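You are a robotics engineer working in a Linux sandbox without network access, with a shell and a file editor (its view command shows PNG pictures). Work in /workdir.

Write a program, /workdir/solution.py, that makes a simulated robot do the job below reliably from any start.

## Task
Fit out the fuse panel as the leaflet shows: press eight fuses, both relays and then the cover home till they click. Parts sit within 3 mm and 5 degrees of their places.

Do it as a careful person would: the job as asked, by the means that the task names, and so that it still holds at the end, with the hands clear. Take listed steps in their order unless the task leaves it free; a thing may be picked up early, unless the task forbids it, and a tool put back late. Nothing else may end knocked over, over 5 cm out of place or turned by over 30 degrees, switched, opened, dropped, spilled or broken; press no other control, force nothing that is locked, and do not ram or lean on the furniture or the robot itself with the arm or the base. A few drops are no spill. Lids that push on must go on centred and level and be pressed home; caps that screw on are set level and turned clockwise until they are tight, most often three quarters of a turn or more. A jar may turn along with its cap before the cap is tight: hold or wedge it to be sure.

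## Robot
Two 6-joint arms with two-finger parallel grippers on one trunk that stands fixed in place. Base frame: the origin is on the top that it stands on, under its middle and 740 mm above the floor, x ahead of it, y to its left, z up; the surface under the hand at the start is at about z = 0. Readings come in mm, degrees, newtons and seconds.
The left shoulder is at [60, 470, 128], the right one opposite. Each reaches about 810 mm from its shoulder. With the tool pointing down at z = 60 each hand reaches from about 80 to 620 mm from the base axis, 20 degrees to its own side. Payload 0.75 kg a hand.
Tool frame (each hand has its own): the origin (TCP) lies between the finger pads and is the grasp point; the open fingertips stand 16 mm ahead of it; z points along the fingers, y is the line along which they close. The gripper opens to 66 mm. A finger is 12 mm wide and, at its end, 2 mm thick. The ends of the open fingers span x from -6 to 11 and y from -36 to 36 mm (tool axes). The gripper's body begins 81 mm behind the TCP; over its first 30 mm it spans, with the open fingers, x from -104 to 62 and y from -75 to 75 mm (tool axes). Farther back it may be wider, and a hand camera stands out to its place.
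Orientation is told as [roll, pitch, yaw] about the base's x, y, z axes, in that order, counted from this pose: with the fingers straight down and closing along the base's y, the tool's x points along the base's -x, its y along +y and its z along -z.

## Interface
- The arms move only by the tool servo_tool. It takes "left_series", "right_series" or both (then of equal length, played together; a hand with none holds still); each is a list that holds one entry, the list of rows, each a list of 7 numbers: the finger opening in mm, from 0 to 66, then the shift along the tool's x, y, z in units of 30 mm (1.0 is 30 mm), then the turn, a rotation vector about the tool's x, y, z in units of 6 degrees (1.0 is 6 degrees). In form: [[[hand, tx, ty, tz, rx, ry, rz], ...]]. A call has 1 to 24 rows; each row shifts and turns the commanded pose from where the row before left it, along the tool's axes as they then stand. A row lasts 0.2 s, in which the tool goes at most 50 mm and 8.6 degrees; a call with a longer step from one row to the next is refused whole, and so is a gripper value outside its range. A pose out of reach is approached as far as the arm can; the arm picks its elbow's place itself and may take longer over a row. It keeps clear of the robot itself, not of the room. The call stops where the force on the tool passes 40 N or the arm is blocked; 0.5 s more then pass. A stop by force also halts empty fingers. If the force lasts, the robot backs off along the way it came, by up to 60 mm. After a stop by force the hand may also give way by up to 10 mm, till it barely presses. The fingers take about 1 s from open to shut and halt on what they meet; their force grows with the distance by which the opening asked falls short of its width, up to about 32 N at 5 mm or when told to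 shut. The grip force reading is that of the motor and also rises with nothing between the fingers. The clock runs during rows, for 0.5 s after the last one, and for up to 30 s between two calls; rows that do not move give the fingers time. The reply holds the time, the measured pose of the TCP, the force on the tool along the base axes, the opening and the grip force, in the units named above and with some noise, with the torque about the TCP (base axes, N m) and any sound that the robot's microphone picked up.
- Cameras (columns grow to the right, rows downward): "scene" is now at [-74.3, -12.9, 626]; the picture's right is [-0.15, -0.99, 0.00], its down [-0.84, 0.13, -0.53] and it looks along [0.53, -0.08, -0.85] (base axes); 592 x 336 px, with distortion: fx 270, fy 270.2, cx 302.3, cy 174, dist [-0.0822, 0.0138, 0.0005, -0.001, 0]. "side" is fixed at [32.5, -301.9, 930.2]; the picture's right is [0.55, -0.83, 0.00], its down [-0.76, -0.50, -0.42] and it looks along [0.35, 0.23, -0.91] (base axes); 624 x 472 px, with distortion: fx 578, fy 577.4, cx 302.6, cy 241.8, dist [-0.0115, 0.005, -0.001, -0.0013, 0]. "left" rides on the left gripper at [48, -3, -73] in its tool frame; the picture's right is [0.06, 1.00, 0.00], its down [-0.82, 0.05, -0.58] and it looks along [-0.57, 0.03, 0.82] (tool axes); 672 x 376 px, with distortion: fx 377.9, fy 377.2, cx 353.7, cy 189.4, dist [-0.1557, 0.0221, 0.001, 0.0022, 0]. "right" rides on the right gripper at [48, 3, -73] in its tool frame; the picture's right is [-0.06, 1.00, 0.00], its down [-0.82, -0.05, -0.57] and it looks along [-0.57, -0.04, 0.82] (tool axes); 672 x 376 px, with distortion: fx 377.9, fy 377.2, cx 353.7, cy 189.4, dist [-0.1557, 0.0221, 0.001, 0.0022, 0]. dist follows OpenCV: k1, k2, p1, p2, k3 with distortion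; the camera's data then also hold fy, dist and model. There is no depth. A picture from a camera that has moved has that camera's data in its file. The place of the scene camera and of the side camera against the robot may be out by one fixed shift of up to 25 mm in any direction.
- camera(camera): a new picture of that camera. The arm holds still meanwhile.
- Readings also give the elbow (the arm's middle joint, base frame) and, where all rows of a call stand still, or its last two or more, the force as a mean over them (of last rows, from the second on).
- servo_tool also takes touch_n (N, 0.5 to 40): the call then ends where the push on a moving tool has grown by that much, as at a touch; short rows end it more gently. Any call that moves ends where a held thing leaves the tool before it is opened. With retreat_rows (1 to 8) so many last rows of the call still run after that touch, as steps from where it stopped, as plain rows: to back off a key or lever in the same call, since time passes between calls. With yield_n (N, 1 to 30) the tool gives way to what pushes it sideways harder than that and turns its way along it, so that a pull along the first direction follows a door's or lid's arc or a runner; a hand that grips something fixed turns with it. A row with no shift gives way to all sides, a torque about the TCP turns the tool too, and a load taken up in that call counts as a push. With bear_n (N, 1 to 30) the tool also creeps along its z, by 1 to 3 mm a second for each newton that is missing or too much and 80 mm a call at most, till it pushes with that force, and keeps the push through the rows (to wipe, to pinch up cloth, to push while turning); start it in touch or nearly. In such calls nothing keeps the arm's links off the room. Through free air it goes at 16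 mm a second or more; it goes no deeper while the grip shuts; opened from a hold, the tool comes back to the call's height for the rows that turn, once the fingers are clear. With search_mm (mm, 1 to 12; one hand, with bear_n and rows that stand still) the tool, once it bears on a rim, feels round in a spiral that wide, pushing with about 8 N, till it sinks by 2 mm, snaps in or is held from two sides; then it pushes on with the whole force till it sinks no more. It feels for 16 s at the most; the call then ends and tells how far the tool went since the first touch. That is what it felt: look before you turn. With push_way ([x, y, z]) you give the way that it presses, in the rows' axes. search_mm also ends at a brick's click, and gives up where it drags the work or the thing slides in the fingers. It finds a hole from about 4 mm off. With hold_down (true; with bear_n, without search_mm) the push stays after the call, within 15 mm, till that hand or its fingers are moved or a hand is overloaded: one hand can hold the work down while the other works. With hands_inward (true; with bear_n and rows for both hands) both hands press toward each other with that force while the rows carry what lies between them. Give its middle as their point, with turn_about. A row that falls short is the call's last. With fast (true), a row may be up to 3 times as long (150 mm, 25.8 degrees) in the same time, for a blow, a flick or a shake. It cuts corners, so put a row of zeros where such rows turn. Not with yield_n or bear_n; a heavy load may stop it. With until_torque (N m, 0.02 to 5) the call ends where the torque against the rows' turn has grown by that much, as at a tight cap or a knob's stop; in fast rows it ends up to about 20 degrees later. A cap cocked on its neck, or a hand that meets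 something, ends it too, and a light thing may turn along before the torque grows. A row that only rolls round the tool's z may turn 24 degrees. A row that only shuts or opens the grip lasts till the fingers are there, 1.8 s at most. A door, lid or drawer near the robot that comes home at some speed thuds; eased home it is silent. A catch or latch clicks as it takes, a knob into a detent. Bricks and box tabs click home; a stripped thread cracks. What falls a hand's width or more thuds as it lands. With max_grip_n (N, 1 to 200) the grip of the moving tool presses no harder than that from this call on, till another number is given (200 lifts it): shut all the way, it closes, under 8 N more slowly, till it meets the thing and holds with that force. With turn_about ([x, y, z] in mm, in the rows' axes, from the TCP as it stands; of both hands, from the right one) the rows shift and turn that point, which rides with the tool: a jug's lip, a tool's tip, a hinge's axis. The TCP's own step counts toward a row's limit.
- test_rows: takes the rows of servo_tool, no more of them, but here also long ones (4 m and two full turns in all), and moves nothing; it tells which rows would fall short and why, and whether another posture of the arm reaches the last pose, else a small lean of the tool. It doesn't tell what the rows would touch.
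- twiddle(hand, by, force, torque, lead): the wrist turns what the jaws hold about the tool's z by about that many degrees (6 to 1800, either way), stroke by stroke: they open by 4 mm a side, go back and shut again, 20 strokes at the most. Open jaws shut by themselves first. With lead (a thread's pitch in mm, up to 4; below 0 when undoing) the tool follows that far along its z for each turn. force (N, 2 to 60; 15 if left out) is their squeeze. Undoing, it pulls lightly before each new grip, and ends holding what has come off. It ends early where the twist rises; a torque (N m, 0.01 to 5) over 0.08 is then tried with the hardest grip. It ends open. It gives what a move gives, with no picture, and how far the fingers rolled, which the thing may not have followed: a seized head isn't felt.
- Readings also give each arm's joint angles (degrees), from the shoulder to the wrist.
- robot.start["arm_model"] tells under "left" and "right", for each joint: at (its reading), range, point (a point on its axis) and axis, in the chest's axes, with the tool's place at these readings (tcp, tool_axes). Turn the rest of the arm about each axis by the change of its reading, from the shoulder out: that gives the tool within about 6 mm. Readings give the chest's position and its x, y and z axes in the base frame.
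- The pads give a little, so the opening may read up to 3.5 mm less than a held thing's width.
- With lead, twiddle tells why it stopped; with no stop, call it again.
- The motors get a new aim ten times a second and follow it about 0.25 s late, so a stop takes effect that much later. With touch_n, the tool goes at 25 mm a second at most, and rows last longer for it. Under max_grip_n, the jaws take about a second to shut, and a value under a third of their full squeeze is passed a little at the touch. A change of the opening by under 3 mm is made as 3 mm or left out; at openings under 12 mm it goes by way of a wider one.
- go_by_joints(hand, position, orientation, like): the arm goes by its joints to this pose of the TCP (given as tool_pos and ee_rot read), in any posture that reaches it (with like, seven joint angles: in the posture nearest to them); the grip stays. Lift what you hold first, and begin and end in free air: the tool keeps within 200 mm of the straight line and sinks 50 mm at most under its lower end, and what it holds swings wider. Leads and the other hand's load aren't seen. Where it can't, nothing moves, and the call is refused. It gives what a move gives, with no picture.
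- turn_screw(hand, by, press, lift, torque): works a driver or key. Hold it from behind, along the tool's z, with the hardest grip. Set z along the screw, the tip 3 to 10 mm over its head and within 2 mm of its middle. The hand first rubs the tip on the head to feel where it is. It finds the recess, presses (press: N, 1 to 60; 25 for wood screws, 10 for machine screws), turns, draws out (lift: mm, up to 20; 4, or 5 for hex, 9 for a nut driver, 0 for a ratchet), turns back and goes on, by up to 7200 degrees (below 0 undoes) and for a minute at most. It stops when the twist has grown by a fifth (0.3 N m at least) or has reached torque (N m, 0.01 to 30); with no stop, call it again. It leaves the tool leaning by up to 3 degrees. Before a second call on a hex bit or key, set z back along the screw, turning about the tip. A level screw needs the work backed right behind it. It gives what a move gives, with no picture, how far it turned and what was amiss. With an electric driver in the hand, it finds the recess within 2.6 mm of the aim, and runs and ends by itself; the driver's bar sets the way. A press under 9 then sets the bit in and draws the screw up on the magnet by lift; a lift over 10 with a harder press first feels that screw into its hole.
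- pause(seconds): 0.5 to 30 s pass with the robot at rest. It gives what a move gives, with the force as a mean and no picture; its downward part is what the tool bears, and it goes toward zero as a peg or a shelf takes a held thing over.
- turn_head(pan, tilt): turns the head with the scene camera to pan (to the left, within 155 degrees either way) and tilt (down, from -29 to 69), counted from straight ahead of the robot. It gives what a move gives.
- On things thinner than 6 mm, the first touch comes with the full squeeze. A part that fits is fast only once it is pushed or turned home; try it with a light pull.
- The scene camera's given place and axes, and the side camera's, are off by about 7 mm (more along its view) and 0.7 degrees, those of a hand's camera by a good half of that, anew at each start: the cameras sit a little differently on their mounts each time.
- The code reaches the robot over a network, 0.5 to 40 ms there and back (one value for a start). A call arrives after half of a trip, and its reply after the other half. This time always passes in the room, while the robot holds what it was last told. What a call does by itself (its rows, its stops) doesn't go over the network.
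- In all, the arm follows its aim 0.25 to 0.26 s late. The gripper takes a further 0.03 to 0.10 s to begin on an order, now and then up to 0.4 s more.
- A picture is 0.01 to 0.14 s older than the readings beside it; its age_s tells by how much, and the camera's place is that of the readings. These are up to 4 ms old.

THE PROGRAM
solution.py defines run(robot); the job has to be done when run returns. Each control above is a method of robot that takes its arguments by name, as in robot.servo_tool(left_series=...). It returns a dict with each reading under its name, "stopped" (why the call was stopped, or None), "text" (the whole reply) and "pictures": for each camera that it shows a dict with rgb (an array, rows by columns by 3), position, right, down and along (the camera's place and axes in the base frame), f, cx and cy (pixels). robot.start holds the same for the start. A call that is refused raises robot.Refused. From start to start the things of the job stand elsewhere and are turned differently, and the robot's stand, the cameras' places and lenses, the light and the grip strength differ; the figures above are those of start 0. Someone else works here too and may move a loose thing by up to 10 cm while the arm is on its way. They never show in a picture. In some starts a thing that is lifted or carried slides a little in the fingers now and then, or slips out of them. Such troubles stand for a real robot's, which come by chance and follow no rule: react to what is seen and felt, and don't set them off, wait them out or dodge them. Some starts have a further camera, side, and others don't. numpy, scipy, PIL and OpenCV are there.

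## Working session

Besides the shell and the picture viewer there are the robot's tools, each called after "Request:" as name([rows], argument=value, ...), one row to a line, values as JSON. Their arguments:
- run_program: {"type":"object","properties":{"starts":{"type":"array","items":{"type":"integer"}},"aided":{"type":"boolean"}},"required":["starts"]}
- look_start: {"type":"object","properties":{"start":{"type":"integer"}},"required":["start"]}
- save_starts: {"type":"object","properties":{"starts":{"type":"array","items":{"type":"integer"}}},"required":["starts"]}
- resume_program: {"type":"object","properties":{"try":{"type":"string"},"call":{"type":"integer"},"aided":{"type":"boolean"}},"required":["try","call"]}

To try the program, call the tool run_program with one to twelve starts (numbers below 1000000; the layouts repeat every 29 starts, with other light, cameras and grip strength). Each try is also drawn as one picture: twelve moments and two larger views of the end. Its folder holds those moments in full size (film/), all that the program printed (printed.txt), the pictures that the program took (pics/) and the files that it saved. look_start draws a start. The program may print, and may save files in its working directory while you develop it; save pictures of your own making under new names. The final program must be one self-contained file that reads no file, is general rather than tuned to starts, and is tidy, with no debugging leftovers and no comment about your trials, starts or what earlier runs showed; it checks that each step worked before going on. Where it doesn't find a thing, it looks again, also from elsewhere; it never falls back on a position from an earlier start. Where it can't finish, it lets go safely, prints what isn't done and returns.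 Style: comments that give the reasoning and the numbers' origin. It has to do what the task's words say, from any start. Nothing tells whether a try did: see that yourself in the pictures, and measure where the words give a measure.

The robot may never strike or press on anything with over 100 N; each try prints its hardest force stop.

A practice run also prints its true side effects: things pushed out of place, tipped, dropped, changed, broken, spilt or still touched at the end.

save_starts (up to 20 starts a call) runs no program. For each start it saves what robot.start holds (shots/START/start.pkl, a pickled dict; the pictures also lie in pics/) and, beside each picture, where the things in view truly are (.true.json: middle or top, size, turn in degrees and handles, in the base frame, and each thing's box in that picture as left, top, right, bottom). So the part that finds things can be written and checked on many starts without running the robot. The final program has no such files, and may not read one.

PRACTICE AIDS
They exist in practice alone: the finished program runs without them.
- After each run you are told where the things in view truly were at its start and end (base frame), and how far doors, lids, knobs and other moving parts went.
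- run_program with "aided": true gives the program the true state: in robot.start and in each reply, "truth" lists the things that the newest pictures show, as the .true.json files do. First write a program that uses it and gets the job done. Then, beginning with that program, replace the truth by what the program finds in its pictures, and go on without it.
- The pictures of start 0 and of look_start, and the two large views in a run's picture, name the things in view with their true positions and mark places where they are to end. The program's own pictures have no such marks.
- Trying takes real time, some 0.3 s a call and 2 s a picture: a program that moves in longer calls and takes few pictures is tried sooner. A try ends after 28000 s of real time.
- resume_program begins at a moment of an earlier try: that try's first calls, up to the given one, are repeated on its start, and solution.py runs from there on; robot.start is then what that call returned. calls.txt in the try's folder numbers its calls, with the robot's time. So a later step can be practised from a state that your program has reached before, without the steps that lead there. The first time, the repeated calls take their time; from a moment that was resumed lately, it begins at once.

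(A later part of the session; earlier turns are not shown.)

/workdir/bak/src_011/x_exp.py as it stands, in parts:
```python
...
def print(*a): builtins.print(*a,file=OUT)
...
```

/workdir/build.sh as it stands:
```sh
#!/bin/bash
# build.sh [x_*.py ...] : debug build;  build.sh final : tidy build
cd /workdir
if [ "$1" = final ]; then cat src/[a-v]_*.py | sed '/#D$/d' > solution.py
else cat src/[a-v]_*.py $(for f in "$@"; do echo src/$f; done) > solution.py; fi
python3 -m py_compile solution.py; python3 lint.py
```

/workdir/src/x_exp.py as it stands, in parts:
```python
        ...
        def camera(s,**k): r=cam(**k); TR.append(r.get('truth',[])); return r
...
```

```bash
cd /workdir && ls runs/025_start32 runs/025_start32/film | head -40; sed -n 93,123p runs/025_start32/out.txt | cut -c1-170; echo; sed -n 200,226p runs/025_start68/out.txt | cut -c1-170
```

```text
runs/025_start32:
calls.txt
film
film.png
log.pkl
out.txt
pics
printed.txt
solution.py

runs/025_start32/film:
00_0s.png
01_54s.png
02_96s.png
03_154s.png
04_247s.png
05_350s.png
06_549s.png
07_722s.png
08_896s.png
09_1108s.png
10_1297s.png
11_1556s.png
495 fetch blue [-175.71 -250.59    2.46] right gap 31.1 lean 0 -> [-130.   -30.     1.7]
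511   refit pick [0.92] [-0.5  -0.64  0.32  0.03  0.14 -1.11]
514   sunk [-0.48  0.06 -0.14] [1.9 1.1 4. ]
515   gap 17.9
525   examine blue 1 True [-130.13  -28.69    2.46] [0. 0. 1.] 0.71 0.0
532   examine blue 2 True [-130.38  -28.3     2.46] [0. 0. 1.] 0.78 0.0
538   examine blue 3 True [-130.6   -28.5     2.46] [0. 0. 1.] 0.78 0.76
538 take blue [-130.6   -28.5     2.46] right 45
544   refit take [0.91] [ 0.41 -0.69 -1.8  -0.53  0.03  0.41]
549   sunk [-0.16  0.06 -0.03] [1.  0.7 3.2]
550   gap 17.9
552   refit lift [0.86] [ 0.73 -0.13  0.82  0.2   0.01 -0.23]
552   grip [4.34 0.   2.28] [4.38 0.11 3.33]
559   fix 7 [-0.09  0.15  0.41  0.23  0.02  0.18]
563   fix 2 [ 0.4   0.24 -0.04 -0.11  0.02  0.08]
563   head 1.0 [-0.1   0.06]
564   down 11.9 [-0.43 -0.4 ] 10.9 [-2.5 -5.6  1.1]
565   down 8.9 [-0.14 -0.63] 7.9 [ -3.4 -10.7   1.5]
566   down 5.9 [ 0.29 -0.36] 6.7 [-4.7 -9.9  2.5]
566   down 4.7 [0.25 1.83] 5.7 [1.  4.  2.2]
567   down 3.7 [0.1  1.73] 5.0 [ 2.6 13.1  1. ]
568   down 3.0 [-0.08  0.6 ] 5.2 [ 3.6 13.4  2. ]
568   press 3 [26.55 39.41 50.07] [ 3.5 10.   4.2] 17.9
569   press 6 [26.64 39.1  49.77] [1.4 4.9 7.4] 17.9
570   press 9 [26.72 38.47 48.34] [ 0.6  2.9 11.6] 17.9
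571   press 12 [26.66 38.3  46.15] [ 1.1 -1.3 15.8] 17.9
571 heard snap
571   press 15 [26.62 38.81 45.68] [ 1.4  2.1 19.6] 17.9
574   fix 4 [ 0.71  0.19  0.04  0.03  0.09 -0.07]
574   head 1.0 [ 0.11 -0.56]
574 RESULT blue 30.0 39

906   gap 18.0
922   examine red 1 True [-130.13   -9.39    2.46] [0. 0. 1.] 0.74 0.04
930   examine red 2 True [-129.64   -9.17    2.46] [0. 0. 1.] 0.81 0.04
936   examine red 3 True [-129.53   -9.28    2.46] [0. 0. 1.] 0.79 0.66
936 take red [-129.53   -9.28    2.46] right 45
943   refit take [0.92] [-0.37 -0.08 -0.86 -0.32  0.28 -0.06]
948   sunk [-0.32 -0.02 -0.54] [2.  1.3 2.3]
949   gap 18.0
950   refit lift [0.98] [ 0.36 -0.09  0.13 -0.5   0.01  0.42]
950   grip [4.34 0.   2.28] [4.57 0.11 2.09]
958   fix 12 [ 0.05 -0.14  1.13 -0.13  0.28 -0.06]
963   fix 12 [-0.14 -0.03 -0.2   0.21  0.12  0.04]
963   head 1.0 [0.02 0.02]
964   down 10.7 [-0.84 -1.19] 9.9 [-0.5 -0.2  1.8]
965   down 7.9 [-0.12 -0.94] 8.3 [-2.  -8.8  1. ]
966   down 6.3 [0.48 0.53] 6.5 [-3.4 -8.7  2.3]
966   down 4.5 [0.4  1.66] 5.5 [1.6 4.1 3.5]
967   down 3.5 [0.21 1.45] 5.0 [2.3 8.4 1.3]
968   down 3.0 [0.02 1.19] 4.6 [1.8 9.2 2.7]
968   press 3 [-18.69   6.48  49.05] [2.  4.5 5.3] 18.0
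969   press 6 [-18.78   6.27  48.74] [2.2 7.5 8.5] 18.0
970   press 9 [-18.88   5.66  47.83] [ 1.4  4.8 11.3] 18.0
971 heard snap
971   press 12 [-18.95   5.42  45.03] [ 1.9  4.2 16. ] 18.0
974   fix 12 [-0.12 -0.1   0.89  0.    0.08 -0.02]
974   head 1.0 [ 0.39 -0.31]
974 RESULT red -17.0 6
```

```bash
cd /workdir && sed -n 318,400p runs/025_start32/out.txt | cut -c1-150; cat show.py
```

```text
1273 search [0. 0. 0.] 900 19
1282   examine relay 1 True [ 124.33 -385.32    7.5 ] [0. 0. 1.] 0.63 0.96
1287   examine relay 2 True [ 124.71 -385.59    7.5 ] [0. 0. 1.] 0.65 1.47
1287 take relay [ 124.71 -385.59    7.5 ] right 45
1296   refit take [0.97 1.  ] [ 0.32  2.41  0.39 -0.07 -0.22 -1.51]
1300   sunk [ 0.18  0.99 -0.6 ] [1.5 1.6 2.8]
1301   gap 21.3
1303   refit lift [1. 1.] [-0.52 -0.11 -0.71 -0.13 -0.2  -0.44]
1303   grip [9.54 0.   0.04] [ 8.67  0.14 -1.43]
1315   fix 3 [ 0.47  0.4   0.14 -0.06  0.07  0.03]
1319   fix 3 [-0.19  0.69  0.31 -0.41 -0.    0.33]
1319   head 0.98 [0.05 0.1 ]
1320   down 10.5 [-0.15  0.46] 11.0 [1.1 0.9 3.1]
1320   down 9.0 [-0.32  0.66] 9.8 [0.9 1.8 3.2]
1321   down 7.8 [0.01 0.72] 8.6 [-0.5  1.7  5.3]
1322   down 6.6 [-0.28  0.68] 8.5 [-1.8  1.5  7.4]
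1323   down 6.5 [-0.36  0.77] 8.4 [-3.6  1.5 11.6]
1323   press 3 [ 31.22 -67.37  61.01] [-5.2 -5.4 15.4] 21.3
1324   press 6 [ 31.2  -67.61  58.08] [-4.2 -1.7 18. ] 21.3
1325   press 9 [ 31.1  -67.73  57.98] [-3.6 -1.1 20.1] 21.3
1326   press 12 [ 31.21 -67.82  57.69] [-5.  -1.5 26.3] 21.3
1326   MISSED 4.631605061982427 [0.01 0.72 8.59] [ 0.   -0.25  0.  ]
1327   fix 3 [-0.4   0.22  0.38 -0.28 -0.01  0.28]
1327   head 0.98 [0.09 0.09]
1328   down 7.7 [-0.64 -1.97] 12.2 [1.3 3.1 2.6]
1329   down 10.2 [-0.66 -0.31] 10.9 [-3.4 -4.2  0.9]
1330   down 8.9 [0.19 0.51] 9.7 [-1.8 -5.2  1.1]
1330   down 7.7 [ 0.91 -0.  ] 8.7 [0.7 2.  4.8]
1331   down 6.7 [1.02 0.27] 8.7 [1.1 1.7 5.8]
1332   down 6.7 [1.02 0.25] 8.6 [0.5 1.2 8.2]
1332   press 3 [ 32.46 -68.12  61.25] [-0.4  2.4 13.5] 21.3
1333   press 6 [ 32.6  -68.1   61.18] [ 0.4  1.8 17.6] 21.3
1334   MISSED 8.637019942785315 [ 0.91 -0.25  8.68] [-1.   -0.25  0.  ]
1335   fix 2 [ 0.16  0.49 -0.28 -0.14 -0.03  0.08]
1335   head 0.97 [ 0.08 -0.02]
1336   down 9.8 [-1.37 -1.03] 13.9 [-3.2 -6.1  1.1]
1336   down 11.9 [-0.03  1.21] 12.0 [-1.1 -1.1  2.6]
1337   down 10.0 [0.38 1.33] 11.7 [0.3 1.4 3.2]
1338   down 9.7 [ 0.55 -0.23] 9.5 [-0.5  2.   3. ]
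1339   down 7.5 [ 0.67 -0.3 ] 9.5 [-1.2  1.1  6.5]
1339   down 7.5 [ 0.5  -0.07] 8.2 [-1.1  0.4  6.8]
1340   down 6.2 [ 0.5  -0.09] 8.2 [-1.5 -0.8  8.5]
1341   press 3 [ 30.95 -68.36  60.81] [-2.8 -1.9 13.8] 21.3
1342   press 6 [ 30.89 -68.43  60.62] [-4.8 -6.  19.3] 21.3
1342   MISSED 5.054212272959404 [-0.45 -0.48  9.46] [-1.5  0.   0. ]
1343   fix 3 [-1.16 -1.04  0.89  0.05  0.02  0.11]
1343   head 0.99 [0.12 0.12]
1344   down 7.1 [-3.48 -0.93] 9.2 [0.8 4.2 1.7]
1345   down 7.2 [-1.74 -0.35] 9.1 [-3.7 -6.7  1.9]
1346   down 7.1 [0.52 0.45] 7.4 [-3.4 -5.7  1.5]
1346   down 5.4 [1.68 0.55] 7.3 [0.4 2.6 3.3]
1347   press 3 [ 31.54 -67.36  59.64] [-0.9  1.4  9.8] 21.3
1348   press 6 [ 31.42 -67.22  59.58] [-2.1 -4.2 15. ] 21.3
1348   press 9 [ 31.42 -67.12  59.58] [-3.2 -3.6 19.7] 21.3
1349   MISSED 6.8236941471806745 [-4.98 -0.93  9.21] [-1.5  0.   0. ]
1350 SETBACK the pins do not find their slots
1366   examine relay 1 True [-110.05   12.95    7.5 ] [0. 0. 1.] 0.56 0.04
1379   examine relay 2 True [-109.91   17.35    7.5 ] [0. 0. 1.] 0.65 0.12
1382 take relay [-109.91   17.35    7.5 ] right 45
1392   refit take [0.99 1.  ] [ 0.37 -2.38 -1.31 -0.33 -0.24 -0.02]
1396   sunk [0.02 0.29 0.01] [ 3.3  4.1 -2. ]
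1397   gap 21.3
1398   refit lift [1. 1.] [-0.3  -0.09  1.03 -0.48  0.04 -0.02]
1398   grip [9.54 0.   0.04] [8.89 0.11 0.52]
1406   fix 3 [ 0.31  0.4   0.15 -0.1   0.06  0.07]
1411   fix 3 [-0.14  0.62  0.4  -0.38  0.    0.32]
1411   head 1.0 [-0.01  0.04]
1412   down 11.8 [-0.66 -0.35] 11.5 [0.9 0.9 3.1]
1412   down 9.5 [-0.32  0.36] 10.4 [0.6 1.4 4.1]
1413   down 8.4 [-0.27  1.43] 8.1 [-0.5  1.5  2.9]
1414   down 6.1 [-0.27  0.57] 6.8 [-1.   2.9  5.4]
1415   down 4.8 [-0.46  0.63] 6.8 [-1.6  3.7  6.9]
1415   down 4.7 [-0.45  0.65] 6.8 [-3.9 -0.5  8.2]
1416   press 3 [ 29.02 -67.34  57.21] [-1.9  1.9  9.8] 21.3
1417   press 6 [ 28.95 -67.42  55.71] [-2.9 -3.2 13.8] 21.3
1418   press 9 [ 28.95 -67.5   55.62] [-2.9 -2.9 17.9] 21.3
1418   press 12 [ 28.97 -67.65  55.33] [-3.4 -2.  24. ] 21.3
1419 heard snap
1419   press 15 [ 29.27 -68.55  53.64] [-2.6 -2.1 27.3] 21.3
1422   fix 4 [ 0.59  0.76  0.06 -0.2   0.07  0.09]
1422   head 1.0 [ 0.69 -0.42]
1422 RESULT relay 30.0 -68
1422 fetch relay [141.27 -70.95   7.5 ] right gap 34.0 lean 15 -> [-130.    -30.      4.29]
from dev import *
# show.py run t0 t1 [zoom] : pictures between two times, with the fitted part drawn in
run,t0,t1=sys.argv[1],float(sys.argv[2]),float(sys.argv[3]); z=float(sys.argv[4]) if len(sys.argv)>4 else 0; tags=sys.argv[5:]
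ims=[]
for l in load(run):
    if l['kind']=='pic' and t0<=l['t']<=t1 and (not tags or l['tag'] in tags):
        v=l['v']; v.pose=l.get('fitted',v.pose); x,y,w,h,s=0,0,672,376,0.66
        if z:
            c=v.project(apply(l['part'],(6,0,0))) if 'part' in l else vec(336,150); w=h=int(330/z); x,y=np.clip(c-w/2,0,(672-w,376-h)).astype(int); s=z
        im=crop(v,x,y,w,h,s,0.7)
        if 'part' in l: draw_box(im,v,l['part'],*shape_of(l['name']).body.T,(0,255,255),x,y,s)
        if 'cover' in l: draw_box(im,v,l['cover'],*np.array(COVER).T,(0,255,255),x,y,s); draw_box(im,v,l['cover'],*np.array(COVER_HANDLE).T,(0,255,255),x,y,s)
        if l['tag'] in('ins','poke','fit') and not z: draw_mask(im,v,x,y,s); draw_pts(im,v.project(np.c_[WORDS[:,:2],np.full(20,40)]),(0,0,255),x,y,s,1.5)
        cv2.putText(im,'%s %.0f %s'%(l['tag'],l['t'],l['side'][0]),(3,12),0,.45,(0,255,0)); ims.append(im)
mont(ims[:16 if z else 12],4 if z else 3,'v/a.png')
```

```bash
cd /workdir && awk '{ if ($0 ~ /(56[89]|57[0-5])\.[0-9]+ *s/) print }' runs/025_start32/calls.txt | cut -c1-200 | head -20; head -3 runs/025_start32/calls.txt | cut -c1-200; cat src/x_exp.py | head -40; cat shots/0/*scene*.true.json 2>/dev/null | head -c 900; ls shots/0 shots/0/pics
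```

```text
385 568.5 s servo_tool
386 569.2 s servo_tool
387 569.9 s servo_tool
388 570.6 s servo_tool
389 571.4 s servo_tool
390 572.3 s servo_tool
391 573.2 s servo_tool
392 574.5 s servo_tool
393 574.5 s camera
1 0.9 s go_by_joints
2 1.7 s go_by_joints
3 3.9 s servo_tool
def run_(robot):
    s,panel,_=match_panel(View(robot.start['pictures']['scene']),(150,550),(-350,350),np.arange(-30,31,3)*DEG)
    L,R=Arm(robot,'left',panel),Arm(robot,'right',panel); room=Room(panel); arms=[R,L]
    park(R,room); TAG[0]='cal'; calibrate(L,room); park(L,room); calibrate(R,room); TAG[0]='leaflet'
    c=apply(room.leaflet,(0,-130,63)); v=watch(R,room,c,300); v=watch(R,room,c,300,[v]); TAG[0]='survey'
    spots=grid((-280,320),(-380,280),20,4).reshape(-1,3); spots=spots[distances(spots,room.fixtures())>3]; t0=time.process_time()
    dbg('survey views',len(list(sweep(arms,room,spots,300))),time.process_time()-t0)
    truth={}
    for t in robot.start['truth']+[t for x in TR for t in x]: truth[t['name'],round(t['centre'][0]/6),round(t['centre'][1]/6)]=t
    py=min((-10,-60,-110,-160),key=lambda c:abs(c-inv(R.base)[1,3]-3)); toW=inv(flat_pose(355,py-3.3,0)); dbg('panel',inv(R.base)[:3,3],py)
    LOG.append(dict(kind='truth',things=list(truth.values()),py=py))
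    parts=[(t,apply(toW,t['centre'])) for t in truth.values() if t['name'].split()[0] in('green','orange','blue','red','yellow','brown','relay')]
    for t in truth.values():
        if t['name']=='fuse holder': room.holder=toW@flat_pose(*t['centre'][:2],(t['yaw']+90)*DEG)
        if 'cover' in t['name']: room.cover=toW@flat_pose(*t['centre'][:2],t['yaw']*DEG)
        if t['name']=='leaflet' and abs(t['centre'][1]-py)<200: room.leaflet=toW@flat_pose(*t['centre'][:2],(t['yaw']+90)*DEG)@pose(rot(Y*LEAFLET_LEAN),(-96.5,0,0))
    TAG[0]='cover'; views=[]
    for d in (280,200): views.append(watch(L,room,apply(room.cover,(0,0,50)),d,[v for v in views if v]))
    parts.sort(key=lambda p:-p[1][1])
    for k,(t,c) in enumerate(parts):
        TAG[0]='close%d'%k; views=[]; LOG.append(dict(kind='target',tag=TAG[0],thing=t,c=c))
        A=L if c[1]+py>60 else R; park_others(arms,A,room)
        for j in range(3 if t['tilt']!=90 else 2):
            v=watch(A,room,c,175,views)
            if v: views.append(v)
        dbg(t['name'],c,[v.pose[:3,2] for v in views])
TR=[]
def lk2(R):
    cam=R.robot.camera
    class P:
        start=R.robot.start
        def camera(s,**k): r=cam(**k); TR.append(r.get('truth',[])); return r
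    rb=R.robot; R.robot=P()
    try: return lk(R)
    finally: R.robot=rb
Arm.look=lk2
shots/0:
pics
start.pkl

shots/0/pics:
000_left.json
000_left.png
000_left.true.json
000_right.json
000_right.png
000_right.true.json
000_scene.json
000_scene.png
000_scene.true.json
000_side.json
000_side.png
000_side.true.json
```

```bash
cd /workdir && cp solution.py bak/solution_025.py && cat > solution.py <<'E'
import numpy as np
def run(robot):
    def tell(tag):
        r=robot.camera(camera='right')
        for t in r['truth']:
            if 'fuse' in t['name'] and 30<t['centre'][2]<60 and 320<t['centre'][0]<400: print(tag,{k:v for k,v in t.items() if k not in('box','size')})
        print(tag,r['right_tool_pos'],r['right_force'],r['right_finger_gap'])
    tell('a')
    robot.servo_tool(right_series=[[[0,0,0,0,0,0,0]]*2]); tell('b')
E
```

```text
(no output)
```

Request:
resume_program(try="025_start32", call=389, aided=true)

```text
start 32: the program crashed; ended at 571 s after 1 calls; force stops 0; side effects: pn fuse7 is still touched; picture: runs/026_start32/film.png
truly, at the start (base frame, mm): red blade fuse middle [498.0, -288.0, 3.0], turned -120.0 degrees; blue blade fuse middle [186.0, 55.0, 3.0], turned -33.0 degrees; orange blade fuse middle [486.0, 6.0, 3.0], turned -47.0 degrees; green blade fuse middle [404.0, -321.0, 3.0], turned -149.0 degrees; brown blade fuse middle [193.0, -114.0, 3.0], turned -5.0 degrees; yellow blade fuse middle [438.0, -18.0, 3.0], turned 85.0 degrees; red blade fuse middle [253.0, -136.0, 3.0], turned 139.0 degrees; blue blade fuse middle [182.0, -258.0, 3.0], turned -46.0 degrees; relay middle [446.0, -311.0, 8.0], turned 177.0 degrees; relay middle [500.0, -81.0, 8.0], turned -98.0 degrees; clear panel cover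 middle [364.0, 185.0, 28.0], turned 175.0 degrees; white blade fuse middle [263.0, -231.0, 18.0], turned -90.0 degrees; purple blade fuse middle [335.0, -189.0, 18.0], turned -90.0 degrees; leaflet middle [629.0, -10.0, 133.0], turned -90.0 degrees; fuse holder middle [355.0, -210.0, 9.0], turned -90.0 degrees; brass crank nut middle [410.0, 340.0, 16.0], turned -90.0 degrees
truly, at the end (base frame, mm): red blade fuse middle [498.0, -288.0, 3.0], turned -120.0 degrees; blue blade fuse middle [186.0, 55.0, 3.0], turned -33.0 degrees; orange blade fuse middle [385.0, -4.0, 40.0], turned 90.0 degrees; green blade fuse middle [385.0, -37.0, 41.0], turned 90.0 degrees; brown blade fuse middle [193.0, -114.0, 3.0], turned -5.0 degrees; yellow blade fuse middle [438.0, -18.0, 3.0], turned 85.0 degrees; red blade fuse middle [253.0, -136.0, 3.0], turned 139.0 degrees; blue blade fuse middle [385.0, 29.0, 41.0], turned 91.0 degrees; relay middle [480.0, -399.0, 8.0], turned 175.0 degrees; relay middle [500.0, -81.0, 8.0], turned -98.0 degrees; clear panel cover middle [364.0, 185.0, 28.0], turned 175.0 degrees; purple blade fuse middle [335.0, -189.0, 18.0], turned -90.0 degrees; fuse holder middle [355.0, -210.0, 9.0], turned -90.0 degrees; mill paddle middle [325.0, 375.0, 62.0], turned -90.0 degrees; leaflet middle [629.0, -10.0, 133.0], turned -90.0 degrees; food mill bowl middle [377.0, 615.0, 66.0], turned -90.0 degrees
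a {'name': 'orange blade fuse', 'centre': [385.0, -4.0, 40.0], 'yaw': 90.0, 'tilt': 0, 'foot_top_z': [31.0, 50.0]}
a {'name': 'green blade fuse', 'centre': [385.0, -37.0, 41.0], 'yaw': 90.0, 'tilt': 0, 'foot_top_z': [32.0, 50.0]}
a {'name': 'blue blade fuse', 'centre': [385.0, 29.0, 41.0], 'yaw': 91.0, 'tilt': 3, 'foot_top_z': [32.0, 51.0]}
Traceback (most recent call last):
  File "solution.py", line 8, in run
    tell('a')
    ~~~~^^^^^
  File "solution.py", line 7, in tell
    print(tag,r['right_tool_pos'],r['right_force'],r['right_finger_gap'])
              ~^^^^^^^^^^^^^^^^^^
KeyError: 'right_tool_pos'
```

```bash
cd /workdir && cat > solution.py <<'E'
import numpy as np
def run(robot):
    def tell(tag):
        r=robot.camera(camera='scene')
        for t in r['truth']:
            if 30<t['centre'][2]<60 and 320<t['centre'][0]<400 and abs(t['centre'][1])<200: print(tag,{k:v for k,v in t.items() if k not in('box','size')})
    tell('a')
E
tail -2 runs/025_start32/calls.txt;  tail -2 runs/025_start68/calls.txt
```

```text
1138 1551.3 s camera
1139 1556.4 s servo_tool
924 1296.4 s camera
925 1301.5 s servo_tool
```

Request:
resume_program(try="025_start32", call=393, aided=true)

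```text
start 32: the program ran to its end; ended at 575 s after 1 calls; force stops 0; side effects: none; picture: runs/027_start32/film.png
truly, at the start (base frame, mm): red blade fuse middle [498.0, -288.0, 3.0], turned -120.0 degrees; blue blade fuse middle [186.0, 55.0, 3.0], turned -33.0 degrees; orange blade fuse middle [486.0, 6.0, 3.0], turned -47.0 degrees; green blade fuse middle [404.0, -321.0, 3.0], turned -149.0 degrees; brown blade fuse middle [193.0, -114.0, 3.0], turned -5.0 degrees; yellow blade fuse middle [438.0, -18.0, 3.0], turned 85.0 degrees; red blade fuse middle [253.0, -136.0, 3.0], turned 139.0 degrees; blue blade fuse middle [182.0, -258.0, 3.0], turned -46.0 degrees; relay middle [446.0, -311.0, 8.0], turned 177.0 degrees; relay middle [500.0, -81.0, 8.0], turned -98.0 degrees; clear panel cover middle [364.0, 185.0, 28.0], turned 175.0 degrees; white blade fuse middle [263.0, -231.0, 18.0], turned -90.0 degrees; purple blade fuse middle [335.0, -189.0, 18.0], turned -90.0 degrees; leaflet middle [629.0, -10.0, 133.0], turned -90.0 degrees; fuse holder middle [355.0, -210.0, 9.0], turned -90.0 degrees; brass crank nut middle [410.0, 340.0, 16.0], turned -90.0 degrees
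truly, at the end (base frame, mm): red blade fuse middle [498.0, -288.0, 3.0], turned -120.0 degrees; blue blade fuse middle [186.0, 55.0, 3.0], turned -33.0 degrees; orange blade fuse middle [385.0, -4.0, 40.0], turned 90.0 degrees; green blade fuse middle [385.0, -37.0, 41.0], turned 90.0 degrees; brown blade fuse middle [193.0, -114.0, 3.0], turned -5.0 degrees; yellow blade fuse middle [438.0, -18.0, 3.0], turned 85.0 degrees; red blade fuse middle [253.0, -136.0, 3.0], turned 139.0 degrees; blue blade fuse middle [385.0, 28.0, 42.0], turned 90.0 degrees; relay middle [480.0, -399.0, 8.0], turned 175.0 degrees; relay middle [500.0, -81.0, 8.0], turned -98.0 degrees; clear panel cover middle [364.0, 185.0, 28.0], turned 175.0 degrees; purple blade fuse middle [335.0, -189.0, 18.0], turned -90.0 degrees; mill paddle middle [325.0, 375.0, 62.0], turned -90.0 degrees; fuse holder middle [355.0, -210.0, 9.0], turned -90.0 degrees; leaflet middle [629.0, -10.0, 133.0], turned -90.0 degrees; food mill bowl middle [377.0, 615.0, 66.0], turned -90.0 degrees
a {'name': 'orange blade fuse', 'centre': [385.0, -4.0, 40.0], 'yaw': 90.0, 'tilt': 0, 'foot_top_z': [31.0, 50.0]}
a {'name': 'green blade fuse', 'centre': [385.0, -37.0, 41.0], 'yaw': 90.0, 'tilt': 0, 'foot_top_z': [32.0, 50.0]}
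a {'name': 'blue blade fuse', 'centre': [385.0, 28.0, 42.0], 'yaw': 90.0, 'tilt': 0, 'foot_top_z': [32.0, 51.0]}
```

```bash
cd /workdir && cp bak/solution_025.py solution.py; for s in 33; do echo == $s; grep -n -B7 -A6 "SETBACK" runs/025_start$s/out.txt | cut -c1-150; done
```

```text
== 33
16-262   examine yellow 2 True [-158.64 -246.3     2.46] [0. 0. 1.] 0.84 0.72
17-268   examine relay 1 True [-200.8   31.3    7.5] [0. 0. 1.] 0.67 0.12
18-274   examine relay 2 True [-200.72   31.05    7.5 ] [0. 0. 1.] 0.71 1.26
19-280   examine brown 1 True [-132.82 -162.53    2.46] [0. 0. 1.] 0.77 0.81
20-285   examine brown 2 True [-132.68 -162.73    2.46] [0. 0. 1.] 0.63 0.96
21-290   examine blue 1 True [-151.31   14.94    2.46] [0. 0. 1.] 0.85 0.0
22-297   examine blue 2 True [-151.06   15.05    2.46] [0. 0. 1.] 0.8 0.18
23:303 SETBACK the arm fell short
24-396 search [0. 0. 0.] 900 19
25-409   examine green 1 True [ 109.73 -281.71    2.46] [0. 0. 1.] 0.81 0.68
26-414   examine green 2 True [ 109.76 -281.51    2.46] [0. 0. 1.] 0.72 0.85
27-421   examine relay 1 True [-209.58 -238.67    7.5 ] [0. 0. 1.] 0.69 0.58
28-426   examine relay 2 True [-209.42 -238.84    7.5 ] [0. 0. 1.] 0.71 0.62
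29-426 take green [ 109.76 -281.51    2.46] right 45
--
49-462   fix 4 [ 0.4  -0.18 -0.05 -0.06  0.04  0.11]
50-462   head 1.0 [ 0.1  -0.48]
51-462 RESULT green 30.0 -27
52-462 fetch orange [119.96 -89.17   2.46] right gap 31.1 lean 0 -> [-130.   -30.     1.7]
53-477   refit pick [0.78] [ 0.41 -0.49 -0.23  0.08  0.07 -1.49]
54-480   sunk [-0.21  0.15 -0.05] [1.3 1.  5.5]
55-482   gap 0.0
56:482 SETBACK the fingers shut on nothing
57-497 search [114.42 -90.77   2.46] 130 3
58-500   examine orange 1 True [ 89.78 -55.01   2.46] [0. 0. 1.] 0.87 0.54
59-505   examine orange 2 True [ 89.86 -54.9    2.46] [0. 0. 1.] 0.81 0.79
60-505 fetch orange [ 89.86 -54.9    2.46] right gap 26.1 lean -15 -> [-130.    -30.      2.99]
61-520   refit pick [0.83] [ 0.99  0.32 -1.09  0.03  0.15 -0.2 ]
62-524   sunk [-0.7   0.5  -0.21] [11.4  9.5  6.1]
```

```bash
cd /workdir && for s in 46 58; do echo == $s; grep -n -B19 -A3 "SETBACK the part has toppled" runs/025_start$s/out.txt | cut -c1-130; done
```

```text
== 46
215-921   grip [4.01 0.   2.57] [3.37 0.01 3.96]
216-929   fix 12 [ 0.93 -0.56  1.13 -0.09  0.23  0.18]
217-933   fix 11 [ 0.07 -0.1   0.16 -0.06  0.04  0.05]
218-933   head 1.0 [-0.03  0.14]
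219-934   down 9.6 [ 0.29 -0.16] 9.9 [0.5 1.6 1.6]
220-935   down 7.9 [ 0.4  -0.07] 9.1 [-0.2 -0.2  3. ]
221-936   down 7.1 [-0.09  0.09] 7.4 [-0.2  1.3  3.6]
222-936   down 5.5 [0.49 0.5 ] 6.6 [-0.4 -0.8  5. ]
223-937   down 4.6 [0.69 0.87] 6.2 [-0.8  1.   5.3]
224-938   down 4.1 [0.58 0.6 ] 5.5 [0.8 0.9 7. ]
225-938   press 3 [-21.57  39.77  50.36] [0.6 3.  9.9] 17.8
226-939   press 6 [-23.95  39.73  48.16] [-0.6  2.  13.1] 17.8
227-940   press 9 [-24.82  40.02  47.27] [-1.9 -2.9 19.3] 17.9
228-940   press 12 [-24.76  39.98  47.2 ] [-3.8 -2.7 23.5] 17.9
229-941   press 15 [-24.61  39.93  45.64] [-2.5 -8.  25.3] 17.9
230-942   press 18 [-24.61  39.98  43.16] [-2.7 -1.7 27. ] 17.9
231-943   press 21 [-24.61  39.98  43.16] [-3.6 -6.7 33.4] 17.9
232-944   fix 5 [-0.05 -0.37 -0.05 -0.29 -0.03 -0.11]
233-944   head 0.38 [ 0.03 -2.98]
234:944 SETBACK the part has toppled in the fingers
235-960   examine yellow 1 False [116.52   1.29   2.46] [0. 0. 1.] 0.08 -0.01
236-968   examine yellow 2 True [110.74 -12.38   2.46] [0. 0. 1.] 0.48 0.16
237-974   examine yellow 3 True [110.8  -12.08   2.46] [0. 0. 1.] 0.54 0.44
== 58
213-783   fix 7 [-0.25  0.03 -0.03  0.04  0.05 -0.03]
214-783   head 0.98 [-0.07 -0.17]
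215-784   down 8.7 [-0.57  0.78] 12.7 [-2.1  6.7  1.7]
216-784   down 10.7 [-0.35  0.3 ] 11.8 [-2.   7.8  1. ]
217-785   down 9.8 [-0.09 -0.9 ] 10.8 [ 0.2 -1.9  3.2]
218-786   down 8.8 [ 0.55 -0.08] 8.5 [-0.2 -0.7  3. ]
219-787   down 6.5 [0.38 0.48] 7.6 [ 0.6 -1.6  3.2]
220-787   down 5.6 [0.29 0.21] 7.1 [-0.3  2.7  4.3]
221-788   down 5.1 [0.29 0.14] 6.5 [-1.8  2.7  7.5]
222-789   down 4.5 [ 0.22 -0.36] 6.0 [-2.4  2.1  9.1]
223-790   press 3 [-17.22  37.88  47.21] [-3.3  1.  12.6] 17.9
224-790   press 6 [-16.88  37.68  46.24] [-1.4 -0.2 16.7] 17.9
225-791   press 9 [-16.43  37.67  45.89] [-2.3  5.5 20.1] 17.9
226-792   press 12 [-16.2   37.61  45.41] [-3.5  8.3 24.4] 17.9
227-792   press 15 [-16.37  37.73  43.41] [-1.   1.6 26.1] 18.1
228-793   press 18 [-16.47  37.63  43.11] [-3.2  8.9 29.1] 17.9
229-794   press 21 [-16.45  37.56  43.12] [-4.4  9.1 36.3] 17.9
230-795   fix 6 [ 0.42 -0.25  0.07  0.13  0.06  0.04]
231-795   head 0.49 [-0.02  1.62]
232:795 SETBACK the part has toppled in the fingers
233-814   examine yellow 1 False [109.11  -1.6    2.46] [0. 0. 1.] 0.45 -0.15
234-826   examine yellow 2 False [111.18  -0.69   2.46] [0. 0. 1.] 0.39 -0.42
235-830   examine yellow 3 False [110.     3.6    6.05] [1. 0. 0.] 0.4 0.01
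```

```bash
cd /workdir && ./build.sh x_log.py && cp -r src bak/src_028 && df -h . | tail -1 && du -sh runs && cat dg.py bad.py
```

```text
ATTR? arm __dict__ 2142
ATTR? room __dict__ 2144
/dev/vda        252G   12G   70G  15% /
9.4G	runs
import sys,re,glob
def nums(s): return [float(x) for x in re.findall(r'-?\d+\.?\d*(?:e-?\d+)?',s)]
for run in sys.argv[1:]:
  for d in sorted(glob.glob('runs/%s*'%run)):
    print('==',d); cur=''
    def flush():
        global cur
        if cur: print(cur[:260]); cur=''
    last=None
    for l in open(d+'/out.txt'):
        t,_,r=l.strip().partition(' '); r=r.strip(); w=r.split(' ')[0]
        if last and w!=last[0] and w!='heard': cur+=last[1]; last=None
        if w=='fetch': cur+=' F%s%s'%(r.split(']')[1].split()[0][0],'' if 'lean 0' in r else '(l%s)'%r.split('lean ')[1].split()[0])
        elif w=='take': cur=t+' '+r.split()[1][:3]+cur+' T%s%s'%(r.split()[-2][0],r.split()[-1])
        elif w=='sunk': n=nums(r); cur+=' s%.1f/%.1f'%((n[0]**2+n[1]**2)**.5,n[2]) if (n[0]**2+n[1]**2)**.5>1.2 or abs(n[2])>1 else ''
        elif w=='grip' and 'None' not in r: n=nums(r); cur+=' g%+.1f,%+.1f'%(n[3]-n[0],n[5]-n[2])
        elif w=='head': n=nums(r); cur+=' h%.1f'%n[2]+('(%.2f)'%n[0] if n[0]<.6 else '')
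        elif w=='fix': n=nums(r); cur+=' w%d:%.1f'%(n[0],(n[1]**2+n[2]**2)**.5)
        elif w=='refit':
            n=nums(r.split(']')[-2]); s=max(nums(r.split('[')[1])); tag=r.split()[1]
            if tag!='up' and (s<0.6 or (tag in('ins','lift') and (abs(n[4])>3 or abs(n[0])>2.5 or abs(n[2])>2.5))): cur+=' !%s(%.2f %.1f %.1f p%.0f)'%(tag,s,n[0],n[2],n[4])
        elif w=='down' and len(nums(r))==7: n=nums(r); cur+='' if last else ' d[%.1f,%.1f]'%(n[1],n[2]); last=(w,'>[%.1f,%.1f]%.1f'%tuple(n[1:4]))
        elif w=='press': n=nums(r); last=(w,' p%d/%.0fN'%(n[0],n[6]))
        elif w=='heard': cur+='' if 'snap' in r or 'click' in r else ' HEARD:'+r[6:40]
        elif w=='RESULT': cur+=' OK' if 'poked' not in r and 'cover' not in r else ' '+r; flush()
        elif w in('SETBACK','STOPPED','MISSED','END','leaflet','DRAG','drag') and not (w=='leaflet' and 'None' not in r): 
            if w=='MISSED': cur+=' MISSED'
            else: flush(); print(t,r[:150])
    flush()
import sys,subprocess
# only the lines of dg.py that are unusual
import re
out=subprocess.run(['python3','dg.py']+sys.argv[1:],capture_output=True,text=True).stdout
for l in out.splitlines():
    p=re.findall(r' p(\d+)/(\d+)N',l)
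    if l.endswith(' OK') and 'MISSED' not in l and 'HEARD' not in l and all(int(a)<=12 for a,b in p): continue
    if ' drag ' in l: continue
    print(l.replace('the part ','').replace('SETBACK','SB')[:230])
```

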